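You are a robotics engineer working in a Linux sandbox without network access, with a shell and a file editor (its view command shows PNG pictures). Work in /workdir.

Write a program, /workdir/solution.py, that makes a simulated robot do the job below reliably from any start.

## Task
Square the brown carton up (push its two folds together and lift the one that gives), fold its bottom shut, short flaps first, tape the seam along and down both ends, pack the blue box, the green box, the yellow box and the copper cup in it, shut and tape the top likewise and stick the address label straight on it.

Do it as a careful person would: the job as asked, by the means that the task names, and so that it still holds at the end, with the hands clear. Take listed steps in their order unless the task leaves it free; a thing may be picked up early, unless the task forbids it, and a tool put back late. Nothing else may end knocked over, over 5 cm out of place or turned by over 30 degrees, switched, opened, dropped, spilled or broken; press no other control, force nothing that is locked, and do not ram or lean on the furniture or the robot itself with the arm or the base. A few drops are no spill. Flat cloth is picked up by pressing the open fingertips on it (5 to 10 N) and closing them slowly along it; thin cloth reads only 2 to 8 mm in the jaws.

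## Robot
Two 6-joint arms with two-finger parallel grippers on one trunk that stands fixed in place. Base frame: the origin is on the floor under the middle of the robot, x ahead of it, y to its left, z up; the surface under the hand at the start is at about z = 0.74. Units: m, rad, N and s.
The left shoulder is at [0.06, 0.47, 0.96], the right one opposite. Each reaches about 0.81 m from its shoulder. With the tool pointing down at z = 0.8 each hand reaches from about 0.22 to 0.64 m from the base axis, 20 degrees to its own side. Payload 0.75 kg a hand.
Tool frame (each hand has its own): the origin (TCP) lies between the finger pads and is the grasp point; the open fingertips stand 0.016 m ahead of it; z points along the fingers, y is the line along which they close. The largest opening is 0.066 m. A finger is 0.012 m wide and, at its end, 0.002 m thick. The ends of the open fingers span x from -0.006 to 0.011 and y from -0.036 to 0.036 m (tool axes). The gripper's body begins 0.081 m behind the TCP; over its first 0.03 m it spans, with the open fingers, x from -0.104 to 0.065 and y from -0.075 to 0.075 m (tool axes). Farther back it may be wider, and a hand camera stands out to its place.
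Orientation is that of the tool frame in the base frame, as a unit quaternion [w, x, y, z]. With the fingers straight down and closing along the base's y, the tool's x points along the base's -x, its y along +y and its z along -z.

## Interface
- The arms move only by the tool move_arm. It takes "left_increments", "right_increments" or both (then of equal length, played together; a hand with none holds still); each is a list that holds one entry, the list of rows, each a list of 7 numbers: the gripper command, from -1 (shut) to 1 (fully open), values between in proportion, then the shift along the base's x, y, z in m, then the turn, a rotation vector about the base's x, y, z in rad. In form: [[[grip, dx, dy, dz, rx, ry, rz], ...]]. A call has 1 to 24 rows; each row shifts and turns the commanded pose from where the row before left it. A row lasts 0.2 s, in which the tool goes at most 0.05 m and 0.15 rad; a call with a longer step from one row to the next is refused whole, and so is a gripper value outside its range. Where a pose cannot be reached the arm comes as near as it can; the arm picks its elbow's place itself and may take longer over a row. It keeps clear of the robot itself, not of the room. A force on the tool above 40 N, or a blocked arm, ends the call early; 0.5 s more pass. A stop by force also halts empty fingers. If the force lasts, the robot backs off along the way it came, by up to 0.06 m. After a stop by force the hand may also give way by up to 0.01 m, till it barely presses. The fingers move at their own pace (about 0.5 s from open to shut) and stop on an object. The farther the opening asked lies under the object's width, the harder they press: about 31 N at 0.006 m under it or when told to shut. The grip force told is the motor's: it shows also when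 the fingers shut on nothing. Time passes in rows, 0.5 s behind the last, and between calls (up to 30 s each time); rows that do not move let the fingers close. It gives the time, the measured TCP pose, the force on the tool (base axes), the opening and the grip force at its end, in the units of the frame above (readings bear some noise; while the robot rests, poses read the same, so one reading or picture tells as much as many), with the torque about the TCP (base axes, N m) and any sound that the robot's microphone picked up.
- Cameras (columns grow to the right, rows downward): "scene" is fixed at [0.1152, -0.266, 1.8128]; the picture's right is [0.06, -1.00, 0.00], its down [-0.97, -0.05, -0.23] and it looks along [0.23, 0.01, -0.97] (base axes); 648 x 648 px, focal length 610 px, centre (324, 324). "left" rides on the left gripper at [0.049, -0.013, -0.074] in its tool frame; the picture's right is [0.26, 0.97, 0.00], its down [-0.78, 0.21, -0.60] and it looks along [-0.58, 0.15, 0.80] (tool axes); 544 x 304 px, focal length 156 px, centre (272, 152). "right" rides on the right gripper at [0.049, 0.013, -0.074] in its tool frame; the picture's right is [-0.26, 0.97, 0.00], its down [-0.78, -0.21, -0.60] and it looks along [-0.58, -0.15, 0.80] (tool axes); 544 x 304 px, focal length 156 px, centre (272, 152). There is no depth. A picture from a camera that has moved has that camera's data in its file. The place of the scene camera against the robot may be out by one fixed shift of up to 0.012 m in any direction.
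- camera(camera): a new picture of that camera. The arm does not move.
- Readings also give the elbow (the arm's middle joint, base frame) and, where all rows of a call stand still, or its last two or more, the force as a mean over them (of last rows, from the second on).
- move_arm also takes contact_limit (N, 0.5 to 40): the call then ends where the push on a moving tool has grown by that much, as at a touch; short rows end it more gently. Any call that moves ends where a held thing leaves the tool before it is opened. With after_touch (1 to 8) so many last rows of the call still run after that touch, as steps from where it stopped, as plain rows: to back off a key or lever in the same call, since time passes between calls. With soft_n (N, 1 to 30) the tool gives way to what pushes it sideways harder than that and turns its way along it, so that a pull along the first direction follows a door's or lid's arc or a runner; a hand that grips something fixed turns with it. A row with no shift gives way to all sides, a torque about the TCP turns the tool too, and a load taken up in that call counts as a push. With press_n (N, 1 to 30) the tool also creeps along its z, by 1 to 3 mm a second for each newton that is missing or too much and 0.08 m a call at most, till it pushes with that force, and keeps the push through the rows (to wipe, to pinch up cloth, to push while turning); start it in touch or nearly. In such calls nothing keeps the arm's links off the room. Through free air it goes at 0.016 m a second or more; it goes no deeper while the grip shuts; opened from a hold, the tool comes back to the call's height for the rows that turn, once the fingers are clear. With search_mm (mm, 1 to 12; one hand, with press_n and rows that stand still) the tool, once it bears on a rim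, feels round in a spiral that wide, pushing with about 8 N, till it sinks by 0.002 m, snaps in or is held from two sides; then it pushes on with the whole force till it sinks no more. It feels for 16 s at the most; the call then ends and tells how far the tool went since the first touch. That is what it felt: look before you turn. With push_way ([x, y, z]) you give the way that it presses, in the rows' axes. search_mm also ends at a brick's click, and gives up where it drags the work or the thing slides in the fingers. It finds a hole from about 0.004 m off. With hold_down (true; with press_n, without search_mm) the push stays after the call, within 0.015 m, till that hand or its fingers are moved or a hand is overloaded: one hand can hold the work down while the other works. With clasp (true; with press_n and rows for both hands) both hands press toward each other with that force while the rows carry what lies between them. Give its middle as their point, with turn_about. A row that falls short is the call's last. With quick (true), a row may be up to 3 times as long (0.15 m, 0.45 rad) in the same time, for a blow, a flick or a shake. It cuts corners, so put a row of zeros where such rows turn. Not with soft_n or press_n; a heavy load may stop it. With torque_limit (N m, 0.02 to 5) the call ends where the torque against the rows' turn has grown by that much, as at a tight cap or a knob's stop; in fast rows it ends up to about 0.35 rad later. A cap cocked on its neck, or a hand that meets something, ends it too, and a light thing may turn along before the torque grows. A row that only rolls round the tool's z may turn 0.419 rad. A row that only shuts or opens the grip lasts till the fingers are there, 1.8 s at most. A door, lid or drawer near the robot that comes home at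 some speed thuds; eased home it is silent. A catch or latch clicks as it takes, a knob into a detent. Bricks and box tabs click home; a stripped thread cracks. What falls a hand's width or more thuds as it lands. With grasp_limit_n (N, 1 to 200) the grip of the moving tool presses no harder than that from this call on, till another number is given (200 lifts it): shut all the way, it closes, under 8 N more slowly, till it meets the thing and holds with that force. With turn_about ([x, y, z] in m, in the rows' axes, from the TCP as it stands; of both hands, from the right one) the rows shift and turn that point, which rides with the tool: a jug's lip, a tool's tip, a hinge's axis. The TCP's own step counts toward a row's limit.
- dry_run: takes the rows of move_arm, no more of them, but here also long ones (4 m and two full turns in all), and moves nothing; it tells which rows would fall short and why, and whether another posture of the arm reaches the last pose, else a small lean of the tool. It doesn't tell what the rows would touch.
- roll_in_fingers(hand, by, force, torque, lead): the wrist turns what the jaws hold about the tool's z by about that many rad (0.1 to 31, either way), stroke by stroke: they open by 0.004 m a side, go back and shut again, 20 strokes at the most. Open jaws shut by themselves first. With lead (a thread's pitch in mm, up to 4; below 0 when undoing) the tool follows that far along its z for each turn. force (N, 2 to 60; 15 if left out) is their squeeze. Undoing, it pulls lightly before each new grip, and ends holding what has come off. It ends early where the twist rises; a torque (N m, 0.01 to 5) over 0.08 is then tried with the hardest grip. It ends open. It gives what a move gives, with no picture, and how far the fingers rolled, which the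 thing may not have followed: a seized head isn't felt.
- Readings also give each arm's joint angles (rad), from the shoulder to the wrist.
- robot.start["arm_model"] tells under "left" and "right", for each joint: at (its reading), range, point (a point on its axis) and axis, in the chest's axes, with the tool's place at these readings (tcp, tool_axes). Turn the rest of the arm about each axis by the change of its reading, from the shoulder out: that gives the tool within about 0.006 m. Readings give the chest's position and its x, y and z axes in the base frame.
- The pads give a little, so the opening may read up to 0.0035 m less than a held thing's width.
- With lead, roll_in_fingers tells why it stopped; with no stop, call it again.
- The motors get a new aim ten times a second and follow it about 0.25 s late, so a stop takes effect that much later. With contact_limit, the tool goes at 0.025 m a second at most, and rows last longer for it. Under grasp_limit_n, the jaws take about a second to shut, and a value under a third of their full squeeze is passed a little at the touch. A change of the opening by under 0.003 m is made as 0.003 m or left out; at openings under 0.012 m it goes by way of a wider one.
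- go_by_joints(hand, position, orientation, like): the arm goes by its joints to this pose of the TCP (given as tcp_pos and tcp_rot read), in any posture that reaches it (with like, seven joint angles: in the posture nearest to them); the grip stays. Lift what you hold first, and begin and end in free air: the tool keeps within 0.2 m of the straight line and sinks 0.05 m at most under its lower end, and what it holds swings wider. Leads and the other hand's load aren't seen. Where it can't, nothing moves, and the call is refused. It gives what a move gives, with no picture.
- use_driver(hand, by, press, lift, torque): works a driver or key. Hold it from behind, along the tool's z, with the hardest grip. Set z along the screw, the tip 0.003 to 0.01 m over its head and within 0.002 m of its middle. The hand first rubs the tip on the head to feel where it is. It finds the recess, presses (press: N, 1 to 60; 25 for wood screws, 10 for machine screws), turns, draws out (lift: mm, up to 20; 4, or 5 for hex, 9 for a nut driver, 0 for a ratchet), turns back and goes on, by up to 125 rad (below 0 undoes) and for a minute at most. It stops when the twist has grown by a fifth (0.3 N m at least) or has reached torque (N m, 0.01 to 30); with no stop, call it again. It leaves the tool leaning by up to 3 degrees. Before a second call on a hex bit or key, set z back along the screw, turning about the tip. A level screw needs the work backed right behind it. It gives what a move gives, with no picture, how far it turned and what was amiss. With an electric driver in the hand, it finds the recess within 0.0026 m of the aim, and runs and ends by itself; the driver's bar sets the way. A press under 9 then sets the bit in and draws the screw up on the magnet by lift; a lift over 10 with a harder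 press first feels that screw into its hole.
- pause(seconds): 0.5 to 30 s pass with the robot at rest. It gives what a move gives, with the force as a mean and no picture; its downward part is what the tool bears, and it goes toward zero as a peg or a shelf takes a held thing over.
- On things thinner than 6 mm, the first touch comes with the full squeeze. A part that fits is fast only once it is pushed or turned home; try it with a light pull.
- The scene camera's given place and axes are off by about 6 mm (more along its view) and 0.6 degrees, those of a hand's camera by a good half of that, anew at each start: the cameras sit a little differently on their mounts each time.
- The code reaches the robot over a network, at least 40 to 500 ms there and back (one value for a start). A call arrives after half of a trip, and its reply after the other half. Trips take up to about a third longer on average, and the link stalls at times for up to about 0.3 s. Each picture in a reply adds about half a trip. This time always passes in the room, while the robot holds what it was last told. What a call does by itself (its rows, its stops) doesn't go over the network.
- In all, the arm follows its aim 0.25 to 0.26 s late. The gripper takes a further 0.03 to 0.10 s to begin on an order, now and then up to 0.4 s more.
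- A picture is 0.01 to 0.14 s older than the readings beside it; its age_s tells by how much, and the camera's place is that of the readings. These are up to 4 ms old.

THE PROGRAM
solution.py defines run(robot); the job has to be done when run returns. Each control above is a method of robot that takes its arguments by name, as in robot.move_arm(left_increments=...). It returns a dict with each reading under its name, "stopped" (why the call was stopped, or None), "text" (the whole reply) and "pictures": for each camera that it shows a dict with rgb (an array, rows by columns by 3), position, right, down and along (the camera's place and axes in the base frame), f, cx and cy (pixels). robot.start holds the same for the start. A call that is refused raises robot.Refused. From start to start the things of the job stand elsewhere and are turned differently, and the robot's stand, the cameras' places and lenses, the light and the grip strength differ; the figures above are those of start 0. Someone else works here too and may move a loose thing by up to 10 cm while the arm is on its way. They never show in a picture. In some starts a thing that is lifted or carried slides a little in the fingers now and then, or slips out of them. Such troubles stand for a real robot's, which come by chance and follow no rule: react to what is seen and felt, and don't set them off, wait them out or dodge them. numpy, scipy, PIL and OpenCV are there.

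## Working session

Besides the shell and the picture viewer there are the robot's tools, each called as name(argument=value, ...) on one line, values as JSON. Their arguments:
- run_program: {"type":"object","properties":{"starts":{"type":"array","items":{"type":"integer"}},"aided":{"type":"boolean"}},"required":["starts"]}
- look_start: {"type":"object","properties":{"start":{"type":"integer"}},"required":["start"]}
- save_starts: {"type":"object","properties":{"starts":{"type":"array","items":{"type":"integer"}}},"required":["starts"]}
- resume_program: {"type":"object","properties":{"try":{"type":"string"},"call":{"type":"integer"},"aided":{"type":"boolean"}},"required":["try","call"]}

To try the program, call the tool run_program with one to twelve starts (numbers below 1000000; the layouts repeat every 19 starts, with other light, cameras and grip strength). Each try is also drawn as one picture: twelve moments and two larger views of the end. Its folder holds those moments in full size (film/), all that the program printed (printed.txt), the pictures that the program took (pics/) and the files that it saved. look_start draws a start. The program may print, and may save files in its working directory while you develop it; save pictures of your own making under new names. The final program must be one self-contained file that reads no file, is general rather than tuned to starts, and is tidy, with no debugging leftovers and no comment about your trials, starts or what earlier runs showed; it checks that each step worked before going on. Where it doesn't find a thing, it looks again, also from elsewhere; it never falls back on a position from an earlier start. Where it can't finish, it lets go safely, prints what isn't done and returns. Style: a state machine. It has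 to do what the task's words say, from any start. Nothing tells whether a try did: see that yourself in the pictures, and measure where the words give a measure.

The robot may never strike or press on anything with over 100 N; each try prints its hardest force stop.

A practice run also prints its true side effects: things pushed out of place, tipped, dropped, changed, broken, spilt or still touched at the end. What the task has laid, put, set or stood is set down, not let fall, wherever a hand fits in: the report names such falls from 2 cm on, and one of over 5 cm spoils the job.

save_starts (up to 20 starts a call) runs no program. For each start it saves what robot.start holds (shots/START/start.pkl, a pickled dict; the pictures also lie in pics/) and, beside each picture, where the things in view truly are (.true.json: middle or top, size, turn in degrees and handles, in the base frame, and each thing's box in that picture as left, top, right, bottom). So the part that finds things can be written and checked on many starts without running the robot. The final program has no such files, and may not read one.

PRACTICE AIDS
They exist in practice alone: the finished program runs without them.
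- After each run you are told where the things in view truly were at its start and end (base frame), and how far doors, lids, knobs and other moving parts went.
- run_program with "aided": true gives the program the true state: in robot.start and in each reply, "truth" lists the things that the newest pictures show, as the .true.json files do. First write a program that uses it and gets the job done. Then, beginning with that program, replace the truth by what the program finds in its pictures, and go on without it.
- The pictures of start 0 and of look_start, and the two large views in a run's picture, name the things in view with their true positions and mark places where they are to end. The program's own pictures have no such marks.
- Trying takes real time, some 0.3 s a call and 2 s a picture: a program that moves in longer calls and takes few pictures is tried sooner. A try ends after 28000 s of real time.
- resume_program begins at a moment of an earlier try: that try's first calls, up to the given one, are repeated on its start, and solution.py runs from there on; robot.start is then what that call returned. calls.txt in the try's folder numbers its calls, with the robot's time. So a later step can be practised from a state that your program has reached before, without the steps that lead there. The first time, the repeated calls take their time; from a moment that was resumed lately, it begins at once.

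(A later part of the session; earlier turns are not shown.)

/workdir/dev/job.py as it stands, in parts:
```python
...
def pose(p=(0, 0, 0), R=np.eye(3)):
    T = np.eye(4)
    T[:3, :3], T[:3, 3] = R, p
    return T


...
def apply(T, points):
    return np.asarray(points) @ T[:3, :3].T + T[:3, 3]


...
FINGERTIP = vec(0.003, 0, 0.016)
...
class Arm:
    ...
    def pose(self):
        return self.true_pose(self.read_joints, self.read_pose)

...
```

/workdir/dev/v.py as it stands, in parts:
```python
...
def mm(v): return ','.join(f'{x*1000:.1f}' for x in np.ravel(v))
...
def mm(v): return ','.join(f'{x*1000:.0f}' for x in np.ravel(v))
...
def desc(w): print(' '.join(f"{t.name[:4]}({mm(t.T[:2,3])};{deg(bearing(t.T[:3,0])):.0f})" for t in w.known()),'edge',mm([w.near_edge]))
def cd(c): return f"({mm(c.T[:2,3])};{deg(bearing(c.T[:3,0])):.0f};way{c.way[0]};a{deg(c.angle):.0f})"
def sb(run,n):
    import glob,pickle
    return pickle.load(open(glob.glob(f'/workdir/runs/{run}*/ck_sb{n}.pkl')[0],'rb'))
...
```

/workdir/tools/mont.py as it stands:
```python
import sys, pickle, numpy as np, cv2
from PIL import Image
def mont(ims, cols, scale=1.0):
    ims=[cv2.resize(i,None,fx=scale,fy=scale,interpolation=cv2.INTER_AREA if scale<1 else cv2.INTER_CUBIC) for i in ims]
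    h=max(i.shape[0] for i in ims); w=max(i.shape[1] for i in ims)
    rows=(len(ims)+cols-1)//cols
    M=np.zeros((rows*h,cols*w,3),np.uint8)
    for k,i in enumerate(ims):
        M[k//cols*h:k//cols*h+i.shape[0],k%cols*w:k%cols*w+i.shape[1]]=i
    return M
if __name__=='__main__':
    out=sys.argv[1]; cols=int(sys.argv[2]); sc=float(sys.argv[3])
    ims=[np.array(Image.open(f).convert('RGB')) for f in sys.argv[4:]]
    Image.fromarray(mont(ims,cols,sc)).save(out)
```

run_program(starts=[102,106,108,112,104,111,95,113], aided=true)

```text
start 102: the program ran to its end; ended at 537 s after 243 calls; force stops 5, the hardest at 40 N; side effects: spares label is still touched; picture: runs/162_start102/film.png
truly, at the start (base frame, m): brown carton middle [0.378, -0.188, 0.742], turned -98.0 degrees; blue box middle [0.615, -0.047, 0.756], turned -94.0 degrees; brown carton inside top [0.334, -0.182, 0.818], turned -98.0 degrees; green box middle [0.524, 0.226, 0.754], turned 71.0 degrees; yellow box middle [0.277, 0.112, 0.752], turned -110.0 degrees; copper cup middle [0.335, 0.193, 0.761], turned 165.0 degrees; address label middle [0.414, 0.024, 0.815], turned -56.0 degrees; brown carton back wall middle [0.357, -0.336, 0.751], turned to 178.0 degrees (shut 90.0, open 0.0); brown carton back top flap middle [0.445, -0.349, 0.751], turned to 0.0 degrees (shut 90.0, open 0.0); label feeder middle [0.435, 0.039, 0.777], turned -56.0 degrees; brown carton front top flap middle [0.466, -0.201, 0.742], turned to 0.0 degrees (shut 90.0, open 0.0); brown carton back bottom flap middle [0.269, -0.324, 0.751], turned to 0.0 degrees (shut 90.0, open 0.0); brown carton left wall middle [0.384, -0.153, 0.748], turned to 2.0 degrees (shut 90.0, open 0.0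); brown carton left top flap middle [0.468, -0.165, 0.748], turned to 0.0 degrees (shut 90.0, open 0.0); brown carton front bottom flap middle [0.291, -0.175, 0.742], turned to 0.0 degrees (shut 90.0, open 0.0); brown carton left bottom flap middle [0.299, -0.141, 0.748], turned to 0.0 degrees (shut 90.0, open 0.0)
truly, at the end (base frame, m): blue box middle [0.558, -0.023, 0.756], turned -118.0 degrees; brown carton inside top [0.324, -0.19, 0.818], turned -70.0 degrees; green box middle [0.524, 0.226, 0.754], turned 71.0 degrees; yellow box middle [0.277, 0.112, 0.752], turned -110.0 degrees; copper cup middle [0.335, 0.193, 0.761], turned 165.0 degrees; address label middle [0.414, 0.025, 0.815], turned -56.0 degrees; label feeder middle [0.436, 0.039, 0.777], turned -56.0 degrees; brown carton left top flap middle [0.434, -0.113, 0.748], turned to -0.0 degrees (shut 90.0, open 0.0); brown carton left wall middle [0.354, -0.142, 0.748], turned to 2.0 degrees (shut 90.0, open 0.0); brown carton front top flap middle [0.45, -0.145, 0.742], turned to -0.0 degrees (shut 90.0, open 0.0); brown carton left bottom flap middle [0.274, -0.17, 0.748], turned to 0.0 degrees (shut 90.0, open 0.0); brown carton front bottom flap middle [0.282, -0.205, 0.742], turned to 0.0 degrees (shut 90.0, open 0.0); brown carton back top flap middle [0.5, -0.286, 0.751], turned to 0.0 degrees (shut 90.0, open 0.0); brown carton back wall middle [0.417, -0.316, 0.751], turned to 178.0 degrees (shut 90.0, open 0.0); brown carton back bottom flap middle [0.333, -0.346, 0.751], turned to 0.5 degrees (shut 90.0, open 0.0); leaflet middle [0.771, -0.272, 0.873], turned -93.0 degrees
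truly, parts that move: brown carton back wall turns from 90 (shut) to 0 (open) degrees: 178 at the start, 178 to 178 on the way, 178 at the end; brown carton back top flap turns from 90 (shut) to 0 (open) degrees: 0 at the start, 0 to 0 on the way, 0 at the end; brown carton front top flap turns from 90 (shut) to 0 (open) degrees: 0 at the start, 0 to 0 on the way, -0 at the end; brown carton back bottom flap turns from 90 (shut) to 0 (open) degrees: 0 at the start, 0 to 0.5 on the way, 0.5 at the end; brown carton left wall turns from 90 (shut) to 0 (open) degrees: 2 at the start, 2 to 2 on the way, 2 at the end; brown carton left top flap turns from 90 (shut) to 0 (open) degrees: 0 at the start, 0 to 0 on the way, -0 at the end; brown carton front bottom flap turns from 90 (shut) to 0 (open) degrees: 0 at the start, 0 to 0 on the way, 0 at the end; brown carton left bottom flap turns from 90 (shut) to 0 (open) degrees: 0 at the start, 0 to 0 on the way, 0 at the end

start 106: the program ran to its end; ended at 3259 s after 2451 calls; force stops 0; side effects: none; picture: runs/162_start106/film.png
truly, at the start (base frame, m): brown carton middle [0.329, -0.091, 0.742], turned -60.0 degrees; blue box middle [0.467, 0.103, 0.756], turned 11.0 degrees; brown carton inside top [0.291, -0.113, 0.818], turned -60.0 degrees; green box middle [0.312, 0.284, 0.754], turned 156.0 degrees; yellow box middle [0.325, 0.145, 0.752], turned 127.0 degrees; copper cup middle [0.24, 0.16, 0.761], turned -77.0 degrees; address label middle [0.443, 0.242, 0.815], turned -108.0 degrees; brown carton left wall middle [0.312, -0.061, 0.748], turned to 2.0 degrees (shut 90.0, open 0.0); brown carton left bottom flap middle [0.238, -0.103, 0.748], turned to 0.0 degrees (shut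 90.0, open 0.0); brown carton front bottom flap middle [0.252, -0.136, 0.742], turned to 0.0 degrees (shut 90.0, open 0.0); brown carton back wall middle [0.404, -0.221, 0.751], turned to 178.0 degrees (shut 90.0, open 0.0); brown carton left top flap middle [0.385, -0.018, 0.748], turned to 0.0 degrees (shut 90.0, open 0.0); brown carton back bottom flap middle [0.327, -0.265, 0.751], turned to 0.0 degrees (shut 90.0, open 0.0); brown carton front top flap middle [0.406, -0.047, 0.742], turned to 0.0 degrees (shut 90.0, open 0.0); brown carton back top flap middle [0.481, -0.177, 0.751], turned to 0.0 degrees (shut 90.0, open 0.0); label feeder middle [0.468, 0.234, 0.777], turned -108.0 degrees
truly, at the end (base frame, m): brown carton middle [0.442, -0.133, 0.792], turned -38.0 degrees; address label middle [0.411, -0.173, 0.845], turned -129.0 degrees
truly, parts that move: brown carton left wall turns from 90 (shut) to 0 (open) degrees: 2 at the start, 2 to 135 on the way, 89.5 at the end; brown carton left bottom flap turns from 90 (shut) to 0 (open) degrees: 0 at the start, 0 to 151.9 on the way, 89.7 at the end; brown carton front bottom flap turns from 90 (shut) to 0 (open) degrees: 0 at the start, -2 to 90.3 on the way, 89.9 at the end; brown carton back wall turns from 90 (shut) to 0 (open) degrees: 178 at the start, 45 to 178 on the way, 90.5 at the end; brown carton left top flap turns from 90 (shut) to 0 (open) degrees: 0 at the start, 0 to 150.4 on the way, 89.9 at the end; brown carton back bottom flap turns from 90 (shut) to 0 (open) degrees: 0 at the start, -7.4 to 90.3 on the way, 90 at the end; brown carton front top flap turns from 90 (shut) to 0 (open) degrees: 0 at the start, -5.3 to 90.3 on the way, 90.3 at the end; brown carton back top flap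 turns from 90 (shut) to 0 (open) degrees: 0 at the start, -2.7 to 90.3 on the way, 90.1 at the end

start 108: the program ran to its end; ended at 2178 s after 1511 calls; force stops 0; side effects: none; picture: runs/162_start108/film.png
truly, at the start (base frame, m): blue box middle [0.489, 0.068, 0.756], turned -162.0 degrees; brown carton inside top [0.39, -0.129, 0.818], turned -124.0 degrees; green box middle [0.244, -0.055, 0.754], turned 152.0 degrees; yellow box middle [0.297, 0.113, 0.752], turned 99.0 degrees; copper cup middle [0.374, 0.088, 0.761], turned 60.0 degrees; address label middle [0.489, 0.192, 0.815], turned -78.0 degrees; brown carton back wall middle [0.344, -0.279, 0.751], turned to 178.0 degrees (shut 90.0, open 0.0); brown carton back top flap middle [0.418, -0.328, 0.751], turned to 0.0 degrees (shut 90.0, open 0.0); brown carton back bottom flap middle [0.27, -0.23, 0.751], turned to 0.0 degrees (shut 90.0, open 0.0); brown carton front top flap middle [0.501, -0.203, 0.742], turned to 0.0 degrees (shut 90.0, open 0.0); brown carton left wall middle [0.447, -0.125, 0.748], turned to 2.0 degrees (shut 90.0, open 0.0); brown carton left top flap middle [0.517, -0.172, 0.748], turned to 0.0 degrees (shut 90.0, open 0.0); brown carton front bottom flap middle [0.353, -0.105, 0.742], turned to 0.0 degrees (shut 90.0, open 0.0); brown carton left bottom flap middle [0.376, -0.078, 0.748], turned to 0.0 degrees (shut 90.0, open 0.0); red tape gun middle [0.448, -0.501, 0.769], turned 13.0 degrees; label feeder middle [0.514, 0.197, 0.777], turned -78.0 degrees
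truly, at the end (base frame, m): brown carton middle [0.428, -0.134, 0.792], turned -34.0 degrees; address label middle [0.401, -0.176, 0.845], turned -124.0 degrees
truly, parts that move: brown carton back wall turns from 90 (shut) to 0 (open) degrees: 178 at the start, 45 to 178 on the way, 91.1 at the end; brown carton back top flap turns from 90 (shut) to 0 (open) degrees: 0 at the start, -1.6 to 90.3 on the way, 89.9 at the end; brown carton back bottom flap turns from 90 (shut) to 0 (open) degrees: 0 at the start, -6.4 to 90.4 on the way, 90 at the end; brown carton front top flap turns from 90 (shut) to 0 (open) degrees: 0 at the start, -7.5 to 90.3 on the way, 90.3 at the end; brown carton left wall turns from 90 (shut) to 0 (open) degrees: 2 at the start, 2 to 135 on the way, 88.9 at the end; brown carton left top flap turns from 90 (shut) to 0 (open) degrees: 0 at the start, 0 to 150.9 on the way, 90 at the end; brown carton front bottom flap turns from 90 (shut) to 0 (open) degrees: 0 at the start, -1.7 to 90.3 on the way, 89.9 at the end; brown carton left bottom flap turns from 90 (shut) to 0 (open) degrees: 0 at the start, 0 to 151.3 on the way, 89.7 at the end

start 112: the program ran to its end; ended at 2394 s after 1547 calls; force stops 0; side effects: none; picture: runs/162_start112/film.png
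truly, at the start (base frame, m): blue box middle [0.534, -0.036, 0.756], turned 88.0 degrees; brown carton inside top [0.332, -0.145, 0.818], turned -119.0 degrees; green box middle [0.267, 0.164, 0.754], turned -38.0 degrees; yellow box middle [0.43, 0.132, 0.752], turned 121.0 degrees; copper cup middle [0.444, 0.046, 0.761], turned -86.0 degrees; address label middle [0.531, 0.14, 0.815], turned -93.0 degrees; brown carton back wall middle [0.299, -0.298, 0.751], turned to 178.0 degrees (shut 90.0, open 0.0); brown carton left wall middle [0.388, -0.135, 0.748], turned to 2.0 degrees (shut 90.0, open 0.0); brown carton back top flap middle [0.377, -0.34, 0.751], turned to 0.0 degrees (shut 90.0, open 0.0); brown carton front top flap middle [0.449, -0.209, 0.742], turned to 0.0 degrees (shut 90.0, open 0.0); brown carton left top flap middle [0.463, -0.176, 0.748], turned to 0.0 degrees (shut 90.0, open 0.0); brown carton back bottom flap middle [0.221, -0.255, 0.751], turned to 0.0 degrees (shut 90.0, open 0.0); brown carton front bottom flap middle [0.293, -0.123, 0.742], turned to 0.0 degrees (shut 90.0, open 0.0); brown carton left bottom flap middle [0.314, -0.094, 0.748], turned to 0.0 degrees (shut 90.0, open 0.0); leaflet middle [0.678, -0.172, 0.873], turned -93.0 degrees; label feeder middle [0.557, 0.139, 0.777], turned -93.0 degrees
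truly, at the end (base frame, m): brown carton middle [0.402, -0.178, 0.792], turned -34.0 degrees; address label middle [0.374, -0.22, 0.845], turned -125.0 degrees; red tape gun middle [0.416, -0.56, 0.769], turned 15.0 degrees; brown carton back top flap middle [0.34, -0.275, 0.843], turned to 89.9 degrees (shut 90.0, open 0.0); brown carton back wall middle [0.318, -0.306, 0.792], turned to 91.3 degrees (shut 90.0, open 0.0)
truly, parts that move: brown carton back wall turns from 90 (shut) to 0 (open) degrees: 178 at the start, 45 to 178 on the way, 91.3 at the end; brown carton left wall turns from 90 (shut) to 0 (open) degrees: 2 at the start, 2 to 135 on the way, 88.7 at the end; brown carton back top flap turns from 90 (shut) to 0 (open) degrees: 0 at the start, -2.8 to 90.4 on the way, 89.9 at the end; brown carton front top flap turns from 90 (shut) to 0 (open) degrees: 0 at the start, -5.2 to 90.3 on the way, 90.3 at the end; brown carton left top flap turns from 90 (shut) to 0 (open) degrees: 0 at the start, 0 to 150.7 on the way, 90 at the end; brown carton back bottom flap turns from 90 (shut) to 0 (open) degrees: 0 at the start, -8.1 to 90.3 on the way, 90 at the end; brown carton front bottom flap turns from 90 (shut) to 0 (open) degrees: 0 at the start, 0 to 90.3 on the way, 89.9 at the end; brown carton left bottom flap turns from 90 (shut) to 0 (open) degrees: 0 at the start, 0 to 148.9 on the way, 89.7 at the end

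start 104: the program ran to its end; ended at 522 s after 335 calls; force stops 0; side effects: none; picture: runs/162_start104/film.png
truly, at the start (base frame, m): brown carton middle [0.333, -0.102, 0.742], turned -105.0 degrees; blue box middle [0.419, 0.099, 0.756], turned 110.0 degrees; brown carton inside top [0.29, -0.091, 0.818], turned -105.0 degrees; green box middle [0.287, 0.105, 0.754], turned -121.0 degrees; yellow box middle [0.427, 0.227, 0.752], turned 97.0 degrees; copper cup middle [0.311, 0.212, 0.761], turned -137.0 degrees; address label middle [0.541, 0.191, 0.815], turned -101.0 degrees; brown carton left wall middle [0.342, -0.068, 0.748], turned to 2.0 degrees (shut 90.0, open 0.0); brown carton left top flap middle [0.424, -0.09, 0.748], turned to 0.0 degrees (shut 90.0, open 0.0); brown carton left bottom flap middle [0.26, -0.047, 0.748], turned to 0.0 degrees (shut 90.0, open 0.0); brown carton front top flap middle [0.419, -0.125, 0.742], turned to 0.0 degrees (shut 90.0, open 0.0); brown carton front bottom flap middle [0.247, -0.08, 0.742], turned to 0.0 degrees (shut 90.0, open 0.0); brown carton back wall middle [0.295, -0.247, 0.751], turned to 178.0 degrees (shut 90.0, open 0.0); brown carton back top flap middle [0.381, -0.27, 0.751], turned to 0.0 degrees (shut 90.0, open 0.0); brown carton back bottom flap middle [0.209, -0.225, 0.751], turned to 0.0 degrees (shut 90.0, open 0.0); label feeder middle [0.566, 0.186, 0.777], turned -101.0 degrees
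truly, at the end (base frame, m): brown carton middle [0.347, -0.092, 0.742], turned -94.0 degrees; blue box middle [0.433, 0.35, 0.756], turned 90.0 degrees; green box middle [0.339, 0.326, 0.754], turned 180.0 degrees; yellow box middle [0.427, 0.227, 0.752], turned 97.0 degrees; copper cup middle [0.311, 0.212, 0.761], turned -137.0 degrees; address label middle [0.541, 0.191, 0.815], turned -101.0 degrees
truly, parts that move: brown carton left wall turns from 90 (shut) to 0 (open) degrees: 2 at the start, 2 to 135 on the way, 92.9 at the end; brown carton left top flap turns from 90 (shut) to 0 (open) degrees: 0 at the start, 0 to 0.4 on the way, 0.3 at the end; brown carton left bottom flap turns from 90 (shut) to 0 (open) degrees: 0 at the start, 0 to 0 on the way, 0 at the end; brown carton front top flap turns from 90 (shut) to 0 (open) degrees: 0 at the start, 0 to 0.4 on the way, 0.4 at the end; brown carton front bottom flap turns from 90 (shut) to 0 (open) degrees: 0 at the start, 0 to 0.3 on the way, 0.3 at the end; brown carton back wall turns from 90 (shut) to 0 (open) degrees: 178 at the start, 45 to 178 on the way, 87.1 at the end; brown carton back top flap turns from 90 (shut) to 0 (open) degrees: 0 at the start, 0 to 0 on the way, 0 at the end; brown carton back bottom flap turns from 90 (shut) to 0 (open) degrees: 0 at the start, 0 to 0 on the way, 0 at the end

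start 111: the program ran to its end; ended at 709 s after 512 calls; force stops 0; side effects: none; picture: runs/162_start111/film.png
truly, at the start (base frame, m): blue box middle [0.597, -0.031, 0.756], turned -68.0 degrees; brown carton inside top [0.491, -0.229, 0.818], turned -99.0 degrees; green box middle [0.387, 0.153, 0.754], turned 134.0 degrees; yellow box middle [0.431, -0.036, 0.752], turned -155.0 degrees; copper cup middle [0.341, 0.011, 0.761], turned -29.0 degrees; address label middle [0.577, 0.134, 0.815], turned -88.0 degrees; brown carton left bottom flap middle [0.457, -0.188, 0.748], turned to 0.0 degrees (shut 90.0, open 0.0); brown carton front bottom flap middle [0.448, -0.222, 0.742], turned to 0.0 degrees (shut 90.0, open 0.0); brown carton back bottom flap middle [0.425, -0.371, 0.751], turned to 0.0 degrees (shut 90.0, open 0.0); brown carton left wall middle [0.541, -0.201, 0.748], turned to 2.0 degrees (shut 90.0, open 0.0); brown carton back wall middle [0.513, -0.384, 0.751], turned to 178.0 degrees (shut 90.0, open 0.0); label feeder middle [0.603, 0.135, 0.777], turned -88.0 degrees; brown carton left top flap middle [0.625, -0.213, 0.748], turned to 0.0 degrees (shut 90.0, open 0.0); brown carton front top flap middle [0.623, -0.249, 0.742], turned to 0.0 degrees (shut 90.0, open 0.0); brown carton back top flap middle [0.601, -0.397, 0.751], turned to 0.0 degrees (shut 90.0, open 0.0)
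truly, at the end (base frame, m): blue box middle [0.553, 0.28, 0.756], turned -180.0 degrees; brown carton inside top [0.433, -0.122, 0.818], turned -101.0 degrees; green box middle [0.387, 0.153, 0.754], turned 134.0 degrees; yellow box middle [0.443, 0.281, 0.752], turned -174.0 degrees; copper cup middle [0.337, 0.279, 0.761], turned -50.0 degrees; address label middle [0.577, 0.134, 0.815], turned -88.0 degrees; brown carton left wall middle [0.483, -0.096, 0.748], turned to 2.0 degrees (shut 90.0, open 0.0); brown carton left bottom flap middle [0.4, -0.079, 0.748], turned to 0.0 degrees (shut 90.0, open 0.0); brown carton right bottom flap middle [0.357, -0.295, 0.744], turned to 0.0 degrees (shut 90.0, open 0.0); brown carton back wall middle [0.447, -0.277, 0.751], turned to 178.0 degrees (shut 90.0, open 0.0); brown carton back bottom flap middle [0.36, -0.26, 0.751], turned to 0.0 degrees (shut 90.0, open 0.0); brown carton front bottom flap middle [0.389, -0.113, 0.742], turned to 0.1 degrees (shut 90.0, open 0.0); brown carton left top flap middle [0.566, -0.112, 0.748], turned to 0.0 degrees (shut 90.0, open 0.0); brown carton back top flap middle [0.534, -0.295, 0.751], turned to 0.0 degrees (shut 90.0, open 0.0); brown carton front top flap middle [0.563, -0.147, 0.742], turned to 0.0 degrees (shut 90.0, open 0.0); label feeder middle [0.603, 0.135, 0.777], turned -88.0 degrees
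truly, parts that move: brown carton left bottom flap turns from 90 (shut) to 0 (open) degrees: 0 at the start, 0 to 0 on the way, 0 at the end; brown carton front bottom flap turns from 90 (shut) to 0 (open) degrees: 0 at the start, 0 to 0.1 on the way, 0.1 at the end; brown carton back bottom flap turns from 90 (shut) to 0 (open) degrees: 0 at the start, 0 to 0 on the way, 0 at the end; brown carton left wall turns from 90 (shut) to 0 (open) degrees: 2 at the start, 2 to 2 on the way, 2 at the end; brown carton back wall turns from 90 (shut) to 0 (open) degrees: 178 at the start, 178 to 178 on the way, 178 at the end; brown carton left top flap turns from 90 (shut) to 0 (open) degrees: 0 at the start, 0 to 0 on the way, 0 at the end; brown carton front top flap turns from 90 (shut) to 0 (open) degrees: 0 at the start, 0 to 0.1 on the way, 0 at the end; brown carton back top flap turns from 90 (shut) to 0 (open) degrees: 0 at the start, 0 to 0 on the way, 0 at the end

start 95: the program ran to its end; ended at 3045 s after 1792 calls; force stops 0; side effects: none; picture: runs/162_start95/film.png
truly, at the start (base frame, m): brown carton middle [0.371, -0.263, 0.742], turned -81.0 degrees; blue box middle [0.393, 0.156, 0.756], turned 113.0 degrees; brown carton inside top [0.327, -0.271, 0.818], turned -81.0 degrees; green box middle [0.287, -0.033, 0.754], turned 15.0 degrees; yellow box middle [0.393, -0.022, 0.752], turned 109.0 degrees; copper cup middle [0.239, 0.062, 0.761], turned 165.0 degrees; address label middle [0.525, 0.078, 0.815], turned -94.0 degrees; brown carton back bottom flap middle [0.308, -0.426, 0.751], turned to 0.0 degrees (shut 90.0, open 0.0); brown carton back wall middle [0.395, -0.411, 0.751], turned to 178.0 degrees (shut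 90.0, open 0.0); brown carton front bottom flap middle [0.283, -0.278, 0.742], turned to 0.0 degrees (shut 90.0, open 0.0); brown carton left bottom flap middle [0.281, -0.243, 0.748], turned to 0.0 degrees (shut 90.0, open 0.0); brown carton left wall middle [0.365, -0.229, 0.748], turned to 2.0 degrees (shut 90.0, open 0.0); brown carton back top flap middle [0.483, -0.396, 0.751], turned to 0.0 degrees (shut 90.0, open 0.0); label feeder middle [0.551, 0.076, 0.777], turned -94.0 degrees; brown carton front top flap middle [0.458, -0.249, 0.742], turned to 0.0 degrees (shut 90.0, open 0.0); brown carton left top flap middle [0.449, -0.215, 0.748], turned to 0.0 degrees (shut 90.0, open 0.0)
truly, at the end (base frame, m): brown carton middle [0.43, -0.175, 0.792], turned -46.0 degrees; address label middle [0.393, -0.209, 0.845], turned -137.0 degrees; red tape gun middle [0.402, -0.602, 0.769], turned 5.0 degrees; brown carton back top flap middle [0.347, -0.256, 0.843], turned to 89.8 degrees (shut 90.0, open 0.0)
truly, parts that move: brown carton back bottom flap turns from 90 (shut) to 0 (open) degrees: 0 at the start, -7.4 to 90.4 on the way, 90 at the end; brown carton back wall turns from 90 (shut) to 0 (open) degrees: 178 at the start, 45 to 178 on the way, 90.4 at the end; brown carton front bottom flap turns from 90 (shut) to 0 (open) degrees: 0 at the start, -1.4 to 90.4 on the way, 89.9 at the end; brown carton left bottom flap turns from 90 (shut) to 0 (open) degrees: 0 at the start, 0 to 150.6 on the way, 89.7 at the end; brown carton left wall turns from 90 (shut) to 0 (open) degrees: 2 at the start, 2 to 135 on the way, 89.6 at the end; brown carton back top flap turns from 90 (shut) to 0 (open) degrees: 0 at the start, -1.9 to 90.4 on the way,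 89.8 at the end; brown carton front top flap turns from 90 (shut) to 0 (open) degrees: 0 at the start, -5.8 to 90.4 on the way, 90.3 at the end; brown carton left top flap turns from 90 (shut) to 0 (open) degrees: 0 at the start, 0 to 149.1 on the way, 90 at the end

start 113: the program ran to its end; ended at 1913 s after 1501 calls; force stops 0; side effects: none; picture: runs/162_start113/film.png
truly, at the start (base frame, m): blue box middle [0.433, 0.034, 0.756], turned 6.0 degrees; brown carton inside top [0.367, -0.193, 0.818], turned -74.0 degrees; green box middle [0.275, 0.01, 0.754], turned -62.0 degrees; yellow box middle [0.267, 0.239, 0.752], turned 38.0 degrees; copper cup middle [0.285, 0.116, 0.761], turned 110.0 degrees; address label middle [0.464, 0.166, 0.815], turned -109.0 degrees; brown carton left wall middle [0.4, -0.147, 0.748], turned to 2.0 degrees (shut 90.0, open 0.0); brown carton left bottom flap middle [0.319, -0.17, 0.748], turned to 0.0 degrees (shut 90.0, open 0.0); brown carton front bottom flap middle [0.324, -0.205, 0.742], turned to 0.0 degrees (shut 90.0, open 0.0); brown carton left top flap middle [0.482, -0.124, 0.748], turned to 0.0 degrees (shut 90.0, open 0.0); brown carton front top flap middle [0.495, -0.157, 0.742], turned to 0.0 degrees (shut 90.0, open 0.0); brown carton back wall middle [0.45, -0.325, 0.751], turned to 178.0 degrees (shut 90.0, open 0.0); brown carton back bottom flap middle [0.365, -0.349, 0.751], turned to 0.0 degrees (shut 90.0, open 0.0); brown carton back top flap middle [0.536, -0.301, 0.751], turned to 0.0 degrees (shut 90.0, open 0.0); leaflet middle [0.722, -0.152, 0.873], turned -102.0 degrees; red tape gun middle [0.411, -0.523, 0.769], turned 10.0 degrees
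truly, at the end (base frame, m): brown carton middle [0.402, -0.183, 0.792], turned -37.0 degrees; address label middle [0.373, -0.226, 0.845], turned -127.0 degrees; brown carton back top flap middle [0.334, -0.276, 0.843], turned to 90.1 degrees (shut 90.0, open 0.0); red tape gun middle [0.415, -0.522, 0.769], turned 10.0 degrees; brown carton back wall middle [0.311, -0.307, 0.792], turned to 90.6 degrees (shut 90.0, open 0.0)
truly, parts that move: brown carton left wall turns from 90 (shut) to 0 (open) degrees: 2 at the start, 2 to 135 on the way, 89.4 at the end; brown carton left bottom flap turns from 90 (shut) to 0 (open) degrees: 0 at the start, 0 to 152.3 on the way, 89.7 at the end; brown carton front bottom flap turns from 90 (shut) to 0 (open) degrees: 0 at the start, -1.1 to 90.3 on the way, 90 at the end; brown carton left top flap turns from 90 (shut) to 0 (open) degrees: 0 at the start, 0 to 149.7 on the way, 90 at the end; brown carton front top flap turns from 90 (shut) to 0 (open) degrees: 0 at the start, -6.7 to 90.3 on the way, 90.3 at the end; brown carton back wall turns from 90 (shut) to 0 (open) degrees: 178 at the start, 45 to 178 on the way, 90.6 at the end; brown carton back bottom flap turns from 90 (shut) to 0 (open) degrees: 0 at the start, -8.4 to 90.4 on the way, 90 at the end; brown carton back top flap turns from 90 (shut) to 0 (open) degrees: 0 at the start, -3.8 to 90.3 on the way, 90.1 at the end
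```

```bash
cd /workdir; tools/sm 8
```

```text
== 162_start102
survey:0 square:97 
  ! 153 move_arm stopped in row 3 (right hand): the force on the tool passed its limit at 40 N (the reading []
  SETBACK 153 a move was stopped ['square', 'shift_carton', 'swing_round', 'go']
square:159 
  ! 175 move_arm stopped in row 3 (right hand): the force on the tool passed its limit at 40 N (the reading []
  SETBACK 175 a move was stopped ['square', 'shift_carton', 'swing_round', 'go']
square:181 
  ! 197 move_arm stopped in row 4 (right hand): the force on the tool passed its limit at 40 N (the reading []
  SETBACK 197 a move was stopped ['square', 'shift_carton', 'swing_round', 'go']
square:203 
  ! 219 move_arm stopped in row 4 (right hand): the force on the tool passed its limit at 40 N (the reading []
  SETBACK 219 a move was stopped ['square', 'shift_carton', 'swing_round', 'go']
square:225 
  ! 241 move_arm stopped in row 3 (right hand): the force on the tool passed its limit at 40 N (the reading []
  SETBACK 241 a move was stopped ['square', 'shift_carton', 'swing_round', 'go']
242 END square labe(1,-4;-1) tape(-4,-5;-1) blue(1,-4;-1) gree(4,-3;-0) yell(2,-1;-1) copp(2,-3;32) leaf(1,-12;-3)
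real 577 s
== 162_start104
survey:0 square:97 fold_short:281 
  refused 283 go_by_joints it found no way there; nothing moved
  ! 284 move_arm  ["right hand out of reach, approached as far as the arm can: row 12 (row 12: the arm would meet the robot's body; short by 0.008 m and 0.035 rad)"]
  SETBACK 284 a move was stopped ['fold_short', 'bring', 'g', 'pinch_and_lead', 'reach', 'travel', 'go']
fold_short:290 
  refused 294 go_by_joints it found no way there; nothing moved
  ! 295 move_arm  ["right hand out of reach, approached as far as the arm can: row 12 (row 12: the arm would meet the robot's body; short by 0.012 m and 0.052 rad)"]
  SETBACK 295 a move was stopped ['fold_short', 'bring', 'g', 'pinch_and_lead', 'reach', 'travel', 'go']
fold_short:301 
  refused 305 go_by_joints it found no way there; nothing moved
  ! 306 move_arm  ["right hand out of reach, approached as far as the arm can: row 12 (row 12: the arm would meet the robot's body; short by 0.01 m and 0.052 rad)"]
  SETBACK 306 a move was stopped ['fold_short', 'bring', 'g', 'pinch_and_lead', 'reach', 'travel', 'go']
fold_short:312 
  refused 316 go_by_joints it found no way there; nothing moved
  ! 317 move_arm  ["right hand out of reach, approached as far as the arm can: row 12 (row 12: the arm would meet the robot's body; short by 0.012 m and 0.052 rad)"]
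  SETBACK 317 a move was stopped ['fold_short', 'bring', 'g', 'pinch_and_lead', 'reach', 'travel', 'go']
fold_short:323 
  refused 327 go_by_joints it found no way there; nothing moved
  ! 328 move_arm  ["right hand out of reach, approached as far as the arm can: row 12 (row 12: the arm would meet the robot's body; short by 0.011 m and 0.052 rad)"]
  SETBACK 328 a move was stopped ['fold_short', 'bring', 'g', 'pinch_and_lead', 'reach', 'travel', 'go']
329 END fold_short cart(1,-1;1) labe(3,1;0) tape(21,-15;3) blue(3,0;-0) gree(1,0;0) yell(3,1;0) copp(1,1;-21) leaf(6,-3;-2)
real 405 s
== 162_start106
survey:0 square:90 fold_short:349 
  refused 354 go_by_joints it found no way there; nothing moved
  refused 354 go_by_joints it found no way there; nothing moved
fold_short:387 fold_long:453 fetch_gun:549 tape:566 return_gun:690 check_tape:707 fold_long:725 fetch_gun:741 tape:758 
  SETBACK 764 the tape gun is not seen in the hand ['tape', 'set_swing', 'watch_gun']
  ! 773 move_arm  ['right hand out of reach, approached as far as the arm can: row 1 (row 1: joint 5 at its end (1 is at the shoulder); short by 0.011 m and 0.017 rad)']
return_gun:773 check_tape:789 fold_long:809 fetch_gun:824 tape:841 return_gun:945 check_tape:964 pack:984 
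  SETBACK 1047 the hands are held back ['pack', 'bring', 'lay_on_side', 'g', 'led', 'clasp_and_lead', 'clasp', 'clasp']
pack:1055 
  refused 1168 go_by_joints it found no way there; nothing moved
pack:1201 fold_short:1512 fold_long:1580 fetch_gun:1669 tape:1682 return_gun:1785 check_tape:1803 fold_long:1821 fetch_gun:1836 tape:1851 return_gun:1952 check_tape:1970 fold_long:1990 fetch_gun:2006 tape:2019 
  SETBACK 2084 the tape has parted ['tape', 'up_the_wall', 'twist_on', 'rips']
  ! 2087 move_arm  ['right hand out of reach, approached as far as the arm can: row 4 (row 4: the arm is stretched; short by 0.006 m and 0.0 rad)']
  ! 2092 move_arm  ['right hand out of reach, approached as far as the arm can: row 1 (row 1: the arm is stretched; short by 0.007 m and 0.0 rad)']
  ! 2093 move_arm  ['right hand out of reach, approached as far as the arm can: row 1 (row 1: the arm is stretched; short by 0.013 m and 0.0 rad)']
return_gun:2093 check_tape:2112 fold_long:2130 fetch_gun:2145 tape:2158 return_gun:2261 check_tape:2280 label:2300 press_label:2350 finish:2443 
2447 END done cart(1,7;-0) labe(3,6;2) tape(7,4;1) leaf(8,6;1)
real 2042 s
== 162_start108
survey:0 square:95 fold_short:301 fold_long:375 fetch_gun:471 tape:484 return_gun:591 check_tape:608 pack:626 fold_short:1048 fold_long:1115 fetch_gun:1205 tape:1220 return_gun:1326 check_tape:1343 label:1365 press_label:1412 finish:1506 
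1510 END done cart(1,4;1) labe(1,5;0) tape(4,1;1) leaf(7,3;-2)
real 1269 s
== 162_start111
survey:0 square:86 
  SETBACK 176 the blue box is not where it was ['square', 'store_one', '<genexpr>', 'transfer', 'g', 'take', 'look_closely']
square:182 
  SETBACK 317 the folds do not give ['square', 'g', 'raise_walls', 'crack_open']
square:326 
  SETBACK 383 the folds do not give ['square', 'g', 'raise_walls', 'crack_open']
square:392 
  SETBACK 446 the folds do not give ['square', 'g', 'raise_walls', 'crack_open']
square:455 
  SETBACK 510 the folds do not give ['square', 'g', 'raise_walls', 'crack_open']
511 END square cart(-1,-3;-1) labe(1,-2;-0) tape(-4,-3;1) blue(3,-2;0) gree(2,-1;-1) yell(-7,-3;-6) copp(3,-1;50) leaf(-1,-5;-1)
real 461 s
== 162_start112
survey:0 square:92 fold_short:291 fold_long:411 fetch_gun:501 tape:514 return_gun:619 check_tape:638 pack:656 
  SETBACK 779 the blue box is not where it was ['pack', 'pack', 'pack', 'transfer', 'g', 'take', 'look_closely']
pack:785 fold_short:1093 fold_long:1157 fetch_gun:1241 tape:1255 return_gun:1357 check_tape:1376 label:1402 press_label:1451 finish:1542 
1546 END done cart(-3,-1;-0) labe(-3,0;1) tape(-1,-2;1) leaf(-2,-3;0)
real 1300 s
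== 162_start113
survey:0 square:86 
  SETBACK 124 the blue box is not where it was ['square', 'store_one', '<genexpr>', 'transfer', 'g', 'take', 'look_closely']
square:130 fold_short:305 fold_long:381 fetch_gun:475 tape:488 return_gun:587 check_tape:606 pack:624 fold_short:1040 fold_long:1108 fetch_gun:1201 tape:1216 return_gun:1315 check_tape:1333 label:1357 press_label:1407 finish:1496 
1500 END done cart(1,-2;-0) labe(2,0;0) tape(-0,-4;0) leaf(3,-2;0)
real 1153 s
== 162_start95
survey:0 
  refused 34 go_by_joints it found no way there; nothing moved
square:106 fold_short:268 fold_long:348 fetch_gun:441 tape:455 return_gun:558 check_tape:577 pack:597 fold_short:993 fold_long:1059 fetch_gun:1144 tape:1159 return_gun:1258 check_tape:1277 fold_long:1297 fetch_gun:1314 tape:1327 return_gun:1430 check_tape:1449 fold_long:1475 fetch_gun:1490 tape:1507 return_gun:1606 check_tape:1625 label:1643 press_label:1695 finish:1786 
1790 END done cart(-2,-0;-0) labe(-1,2;0) tape(-3,-0;0) leaf(3,-4;-3)
real 1721 s
```

```bash
cd /workdir && grep -h -A2 "swing_round$" runs/162_*/log.txt | grep -v "square$" | cut -c1-100 | head -30; for s in 102 104 106 108 112; do grep -h "seen" runs/162_start$s/log.txt | awk '{print $3,$4}' | uniq | head -6 | tr '\n' ' '; echo; done; tools/py - <<'E'
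from v import *
import job as J
j,n,truth,V=sb('162_start102',175); w=j.bench; a=w.body.right; print(cd(w.carton),'tip',mm(a.tip),'aim',mm(apply(a.aim,FINGERTIP)),'z',a.pose[:3,2].round(2),'F',a.force,'lead',mm(a.lead)); desc(w)
E
tools/py tools/mont.py view/a.png 2 1 runs/162_start102/p_sv153.png runs/162_start102/p_sv175.png
```

```text
C(377,-192) y-99 C(365,-178) y-71 
C(336,-103) y-105 C(298,-100) y-93 C(340,-104) y-93 C(349,-93) y-94 C(348,-93) y-94 C(348,-93) y-93 
C(334,-87) y-60 C(405,-49) y-117 C(290,-42) y-80 C(354,-55) y-79 C(356,-42) y-79 C(349,-73) y-83 
C(430,-151) y-123 C(331,-129) y-93 C(340,-115) y-93 C(338,-112) y-88 C(340,-114) y-87 C(354,-222) y-41 
C(369,-168) y-118 C(309,-151) y-100 C(369,-152) y-101 C(379,-142) y-101 C(375,-121) y-79 C(376,-131) y-79 
(365,-178;-71;way90;a3) tip 405,-23,819 aim 405,-23,819 z [ 0.53  0.31 -0.79] F [1.6 3.8 1.5] lead 0,0,0,0,0,0
cart(365,-178;-71) labe(437,35;-147) tape(441,-559;-19) blue(559,-27;61) gree(528,223;71) yell(279,111;69) copp(337,190;17) leaf(676,-274;-6) edge 232
```

View /workdir/view/a.png

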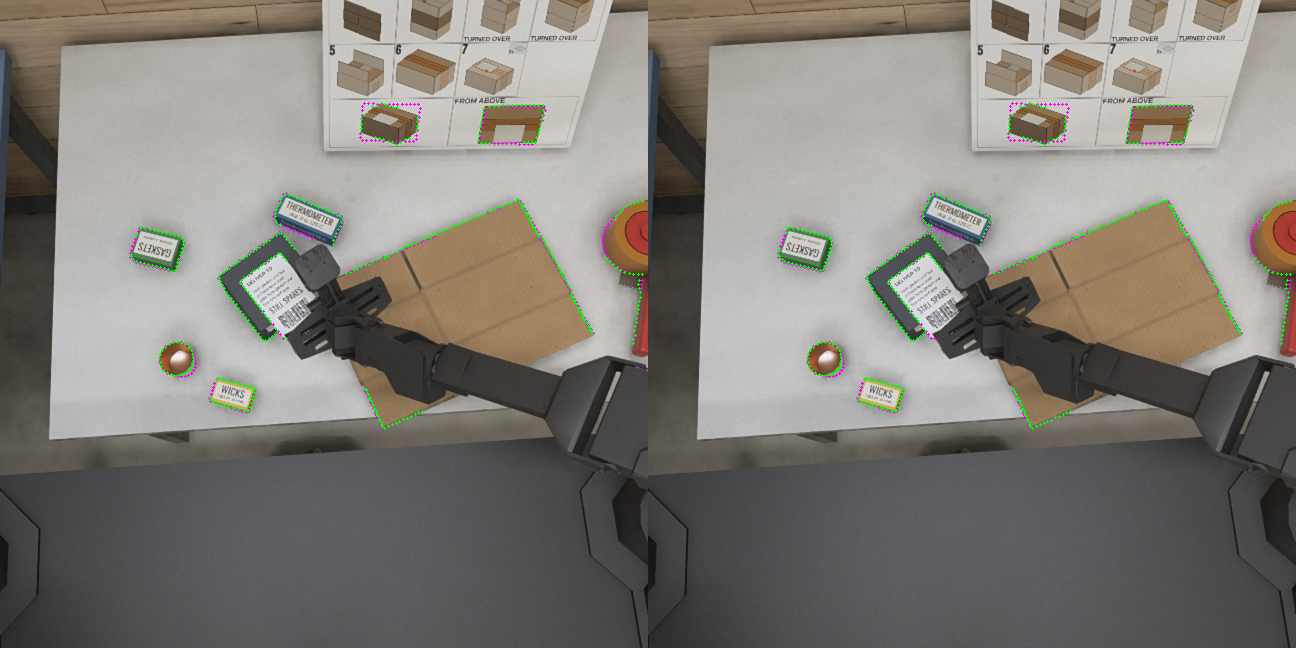

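```bash
cd /workdir && cat src/20_arm.py
```

```text
# ---------------------------------------------------------------- arms

SIDES = ("left", "right")
FINGERTIP = vec(0.003, 0, 0.016)
FULL_OPENING = 0.066
JOINT_LOW = vec(-3.054, -1.815, 0.035, -3.054, -1.8326, -3.054)
JOINT_HIGH = vec(3.054, 1.2217, 3.1067, 3.054, 2.199, 3.054)
ELBOW, FOREARM, HAND_LENGTH = vec(0.0596, 0, 0.3), 0.3, 0.2
UPPER_ARM, ELBOW_SET = math.hypot(ELBOW[0], ELBOW[2]), math.atan2(ELBOW[0], ELBOW[2])

# The hand as balls (x, y, z, radius) in the tool frame; a finger's y counts from its pad.
FINGER_BALLS = np.array([
    (0, .002, .013, .003), (.007, .002, .013, .003), (-.002, .005, 0, .005), (.009, .005, 0, .005),
    (-.008, .011, -.02, .008), (.012, .011, -.02, .008), (-.014, .017, -.045, .011), (.017, .017, -.045, .011),
    (-.009, .017, -.065, .011), (.009, .017, -.065, .011)])
BODY_BALLS = np.array(
    [(x, y, -.086, .013) for x in (-.009, .009) for y in (-.064, -.042, -.02, 0, .02, .042, .064)]
    + [(.025, y, -.097, .006) for y in (-.07, -.035, .035, .07)]
    + [(-.1, y, -.111, .014) for y in (-.01, .01)] + [(-.079, y, -.122, .015) for y in (-.01, .01)]
    + [(-.012, 0, -.115, .026), (-.05, 0, -.124, .014), (0, 0, -.15, .033), (0, 0, -.19, .035)])
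FINGER_COUNT = 2 * len(FINGER_BALLS)
NO_LOAD = np.zeros((0, 4))
CHANCE = np.random.default_rng(1)
Choice = namedtuple("Choice", "score index poses joints")


def best_of(choices):
    return max(filter(None, choices), key=lambda choice: choice.score, default=None)


def least_score(choices):
    return min(choice.score if choice else -np.inf for choice in choices)


def about(axis, angles):
    """Rotations about the y (1) or z (2) axis."""
    R = np.zeros(np.shape(angles) + (3, 3))
    i, j = (axis + 1) % 3, (axis + 2) % 3
    R[..., axis, axis] = 1
    R[..., i, i] = R[..., j, j] = np.cos(angles)
    R[..., j, i] = np.sin(angles)
    R[..., i, j] = -np.sin(angles)
    return R


class Arm:
    """Kinematics, shape and command state of one arm. Poses are true ones, unless they are called read or told."""

    def __init__(self, side):
        self.side = side
        self.sign = 1 if side == "right" else -1
        self.base = self.read_base = pose((0.06, -0.47 * self.sign, 0.96))
        self.offsets = np.zeros(6)
        self.home = None
        self.opening = FULL_OPENING
        self.load, self.held = NO_LOAD, None
        self.read_joints = self.read_pose = self.told = self.aim = None
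        self.lead = np.zeros(6)
        self.width = self.force = self.moment = None

    @property
    def shoulder(self):
        return self.base[:3, 3]

    def chain(self, q):
        """Tool pose and elbow for joint angles (..., 6)."""
        q = np.asarray(q)
        upper = self.base[:3, :3] @ about(2, self.sign * q[..., 0]) @ about(1, q[..., 1])
        fore = upper @ about(1, q[..., 2])
        elbow = self.shoulder + upper @ ELBOW
        T = np.zeros(q.shape[:-1] + (4, 4))
        T[..., :3, :3] = fore @ about(2, self.sign * q[..., 3]) @ about(1, q[..., 4]) @ about(2, self.sign * q[..., 5])
        T[..., :3, 3] = elbow + FOREARM * fore[..., 2] + HAND_LENGTH * T[..., :3, 2]
        T[..., 3, 3] = 1
        return T, elbow

    def forward(self, q):
        return self.chain(q)[0]

    def reading(self, read_joints):
        """The tool pose as the robot reckons it."""
        return self.read_base @ np.linalg.inv(self.base) @ self.forward(read_joints)

    def inverse(self, T, flipped):
        """Joint angles for poses (..., 4, 4) with the wrist bent one way or the other, and the reach to spare."""
        T = np.linalg.inv(self.base) @ T
        wrist = T[..., :3, 3] - HAND_LENGTH * T[..., :3, 2]
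        reach = np.linalg.norm(wrist, axis=-1)
        bend = np.arccos(np.clip((reach ** 2 - UPPER_ARM ** 2 - FOREARM ** 2) / (2 * UPPER_ARM * FOREARM), -1, 1))
        swing = np.arctan2(wrist[..., 1], wrist[..., 0])
        pitch = (np.arctan2(np.hypot(wrist[..., 0], wrist[..., 1]), wrist[..., 2]) - ELBOW_SET
                 - np.arctan2(FOREARM * np.sin(bend), UPPER_ARM + FOREARM * np.cos(bend)))
        M = np.swapaxes(about(2, swing) @ about(1, pitch + bend + ELBOW_SET), -1, -2) @ T[..., :3, :3]
        s = -1 if flipped else 1
        q = np.stack([self.sign * swing, pitch, bend + ELBOW_SET,
                      self.sign * np.arctan2(s * M[..., 1, 2], s * M[..., 0, 2]),
                      s * np.arccos(np.clip(M[..., 2, 2], -1, 1)),
                      self.sign * np.arctan2(s * M[..., 2, 1], -s * M[..., 2, 0])], -1)
        return q, UPPER_ARM + FOREARM - reach

    def follow(self, poses, flipped):
        """Joint paths for pose paths (..., n, 4, 4), and how much room (rad) each keeps to the arm's limits."""
        q, spare = self.inverse(poses, flipped)
        q = np.unwrap(q, axis=-2)
        read = q - self.offsets
        room = np.minimum(np.minimum(read - JOINT_LOW, JOINT_HIGH - read).min(-1), np.abs(read[..., 4]) - 0.15)
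        return q, np.minimum(room, np.minimum(spare - 0.012, 0.45 - spare) * 10).min(-1)

    @property
    def joints(self):
        return self.read_joints + self.offsets

    @property
    def parked(self):
        return np.abs(self.read_joints - self.home).max() < 0.2

    @property
    def flipped(self):
        return self.read_joints[4] < 0

    def true_pose(self, read_joints, read_pose):
        return self.forward(read_joints + self.offsets) @ np.linalg.inv(self.reading(read_joints)) @ read_pose

    @property
    def pose(self):
        return self.true_pose(self.read_joints, self.read_pose)

    @property
    def tip(self):
        return apply(self.pose, FINGERTIP)

    def as_read(self, poses):
        """The poses to tell the robot so that the tool truly gets to these."""
        q, _ = self.inverse(poses, self.flipped)
        return self.reading(q - self.offsets) @ np.linalg.inv(self.forward(q)) @ poses

    def hand_balls(self, opening=None):
        half = (self.opening if opening is None else opening) / 2
        finger = FINGER_BALLS + vec(0, half, 0, 0)
        camera = [(.052, .013 * self.sign, -.082, .013), (.032, .008 * self.sign, -.085, .006)]
        return np.vstack([finger, finger * vec(1, -1, 1, 1), BODY_BALLS, camera])

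    def balls(self, q, opening=None, load=NO_LOAD):
        """Centres (..., n, 3) and radii (n) of the balls that make up hand, load and links; the fingers come first."""
        T, elbow = self.chain(q)
        hand = np.vstack([self.hand_balls(opening), load])
        centres = hand[:, :3] @ np.swapaxes(T[..., :3, :3], -1, -2) + T[..., None, :3, 3]
        wrist = T[..., :3, 3] - HAND_LENGTH * T[..., :3, 2]
        links = [wrist + (elbow - wrist) * part for part in np.linspace(0.1, 1, 7)]
        links += [elbow + (self.shoulder - elbow) * part for part in (0.25, 0.5)]
        radii = np.concatenate([hand[:, 3], np.linspace(0.036, 0.055, 7), [0.06, 0.06]])
        return np.concatenate([centres, np.stack(links, -2)], -2), radii

    def clearance(self, q, solids, opening=None, load=NO_LOAD):
        """Least distance between the arm at joint angles (..., 6) and the solids or the table; fingers may come closer."""
        centres, radii = self.balls(q, opening, load)
        height = centres[..., 2] - TABLE
        height[..., :FINGER_COUNT] += 0.012
        return (np.minimum(solids.distance(centres), height) - radii).min(-1)

    def boxes(self, q=None, load=None):
        """Boxes round the hand and its links, for the other arm to keep clear of."""
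        T, elbow = self.chain(self.joints if q is None else q)
        wrist = T[:3, 3] - HAND_LENGTH * T[:3, 2]
        half = self.opening / 2
        parts = [(pose((.003, 0, -.003)), (.013, half + .012, .019)), (pose((0, 0, -.048)), (.027, half + .027, .027)),
                 (pose((.005, 0, -.086)), (.026, .075, .014)), (pose((.045, .013 * self.sign, -.082)), (.02, .012, .012)),
                 (pose((-.07, 0, -.117)), (.045, .022, .022)), (pose((0, 0, -.16)), (.033, .033, .06))]
        parts += [(pose(ball[:3]), 0.8 * ball[3] * np.ones(3)) for ball in (self.load if load is None else load)]
        links = [(pose((a + b) / 2, axes(b - a, x=Z + 0.01 * X)), (.04, .05, np.linalg.norm(b - a) / 2 + .02))
                 for a, b in ((wrist, elbow), (elbow, self.shoulder))]
        return placed(T, parts) + links

    def rate(self, paths, solids, opening=None, ways=(False, True), load=NO_LOAD):
        """For pose paths (m, n, 4, 4): scores up to 1 by room in the joints and clearance, and the joint paths."""
        scores, joints = np.full(len(paths), -np.inf), np.zeros(paths.shape[:2] + (6,))
        turned = np.arccos(np.clip(((paths[:, 1:, :3, :3] * paths[:, :-1, :3, :3]).sum((2, 3)) - 1) / 2, -1, 1))
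        for flipped in ways:
            q, room = self.follow(paths, flipped)
            smooth = (np.abs(np.diff(q, axis=1)).max(2) - turned).max(1, initial=0) < 0.6
            able = np.flatnonzero((room > 0.08) & smooth)
            gap = self.clearance(q[able], solids, opening, load).min(1)
            score = np.where(gap > 0.004, np.minimum(np.minimum(room[able] / 0.3, gap / 0.018), 1), -np.inf)
            better = score > scores[able]
            scores[able[better]], joints[able[better]] = score[better], q[able[better]]
        return scores, joints

    def choose(self, paths, costs, solids, opening=None, ways=(False, True), load=NO_LOAD):
        """The path with the best score less cost; None if none will do."""
        if not len(paths):
            return None
        paths = np.array(paths)
        scores, joints = self.rate(paths, solids, opening, ways, load)
        i = np.argmax(scores - costs)
        return Choice((scores - costs)[i], i, paths[i], joints[i]) if np.isfinite((scores - costs)[i]) else None

    def hand_gap(self, poses, solids, opening=None):
        """Least distance between the solids and the hand, its fingers' ends left out, at poses (..., 4, 4)."""
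        hand = self.hand_balls(opening)
        hand = hand[hand[:, 2] < -0.03]
        centres = hand[:, :3] @ np.swapaxes(poses[..., :3, :3], -1, -2) + poses[..., None, :3, 3]
        return (solids.distance(centres) - hand[:, 3]).min(-1)

    def route(self, goal, solids):
        """Joint waypoints from here to the goal that keep clear of the solids, or None."""
        start = self.joints
        ends = np.minimum(self.clearance(np.array([start, goal]), solids, load=self.load) - 0.002, 0.025)

        def free(a, b):
            q = np.linspace(a, b, 2 + int(np.abs(b - a).max() / 0.04))
            away = [np.linalg.norm(self.forward(q)[:, :3, 3] - self.forward(end)[:3, 3], axis=1) for end in (start, goal)]
            need = np.minimum(np.minimum(ends[0] + 0.15 * away[0], ends[1] + 0.15 * away[1]), 0.025)
            return (self.clearance(q, solids, load=self.load) >= need).all()

        def raised(q, height):
            return q - vec(0, height / 0.45, 0, 0, 0, 0)

        options = [[goal]] + [[raised(start, a), raised(goal, b), goal]
                              for a, b in ((.08, .08), (.2, .08), (.08, .2), (.2, .2), (.35, .35))]
        for _ in range(150):
            one, two = (raised(start + (goal - start) * part, CHANCE.uniform(0, 0.3)) + CHANCE.normal(0, 0.25, 6)
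                        for part in (CHANCE.uniform(0, 0.4), CHANCE.uniform(0.6, 1)))
            options.append([one, two, goal])
        for option in options:
            option = [np.clip(q, JOINT_LOW + 0.12, JOINT_HIGH - 0.12) for q in option[:-1]] + [goal]
            if start[4] * goal[4] > 0 and any(q[4] * np.sign(goal[4]) < 0.2 for q in option[:-1]):
                continue
            if all(free(a, b) for a, b in zip([start] + option, option)):
                return option
        return None
```

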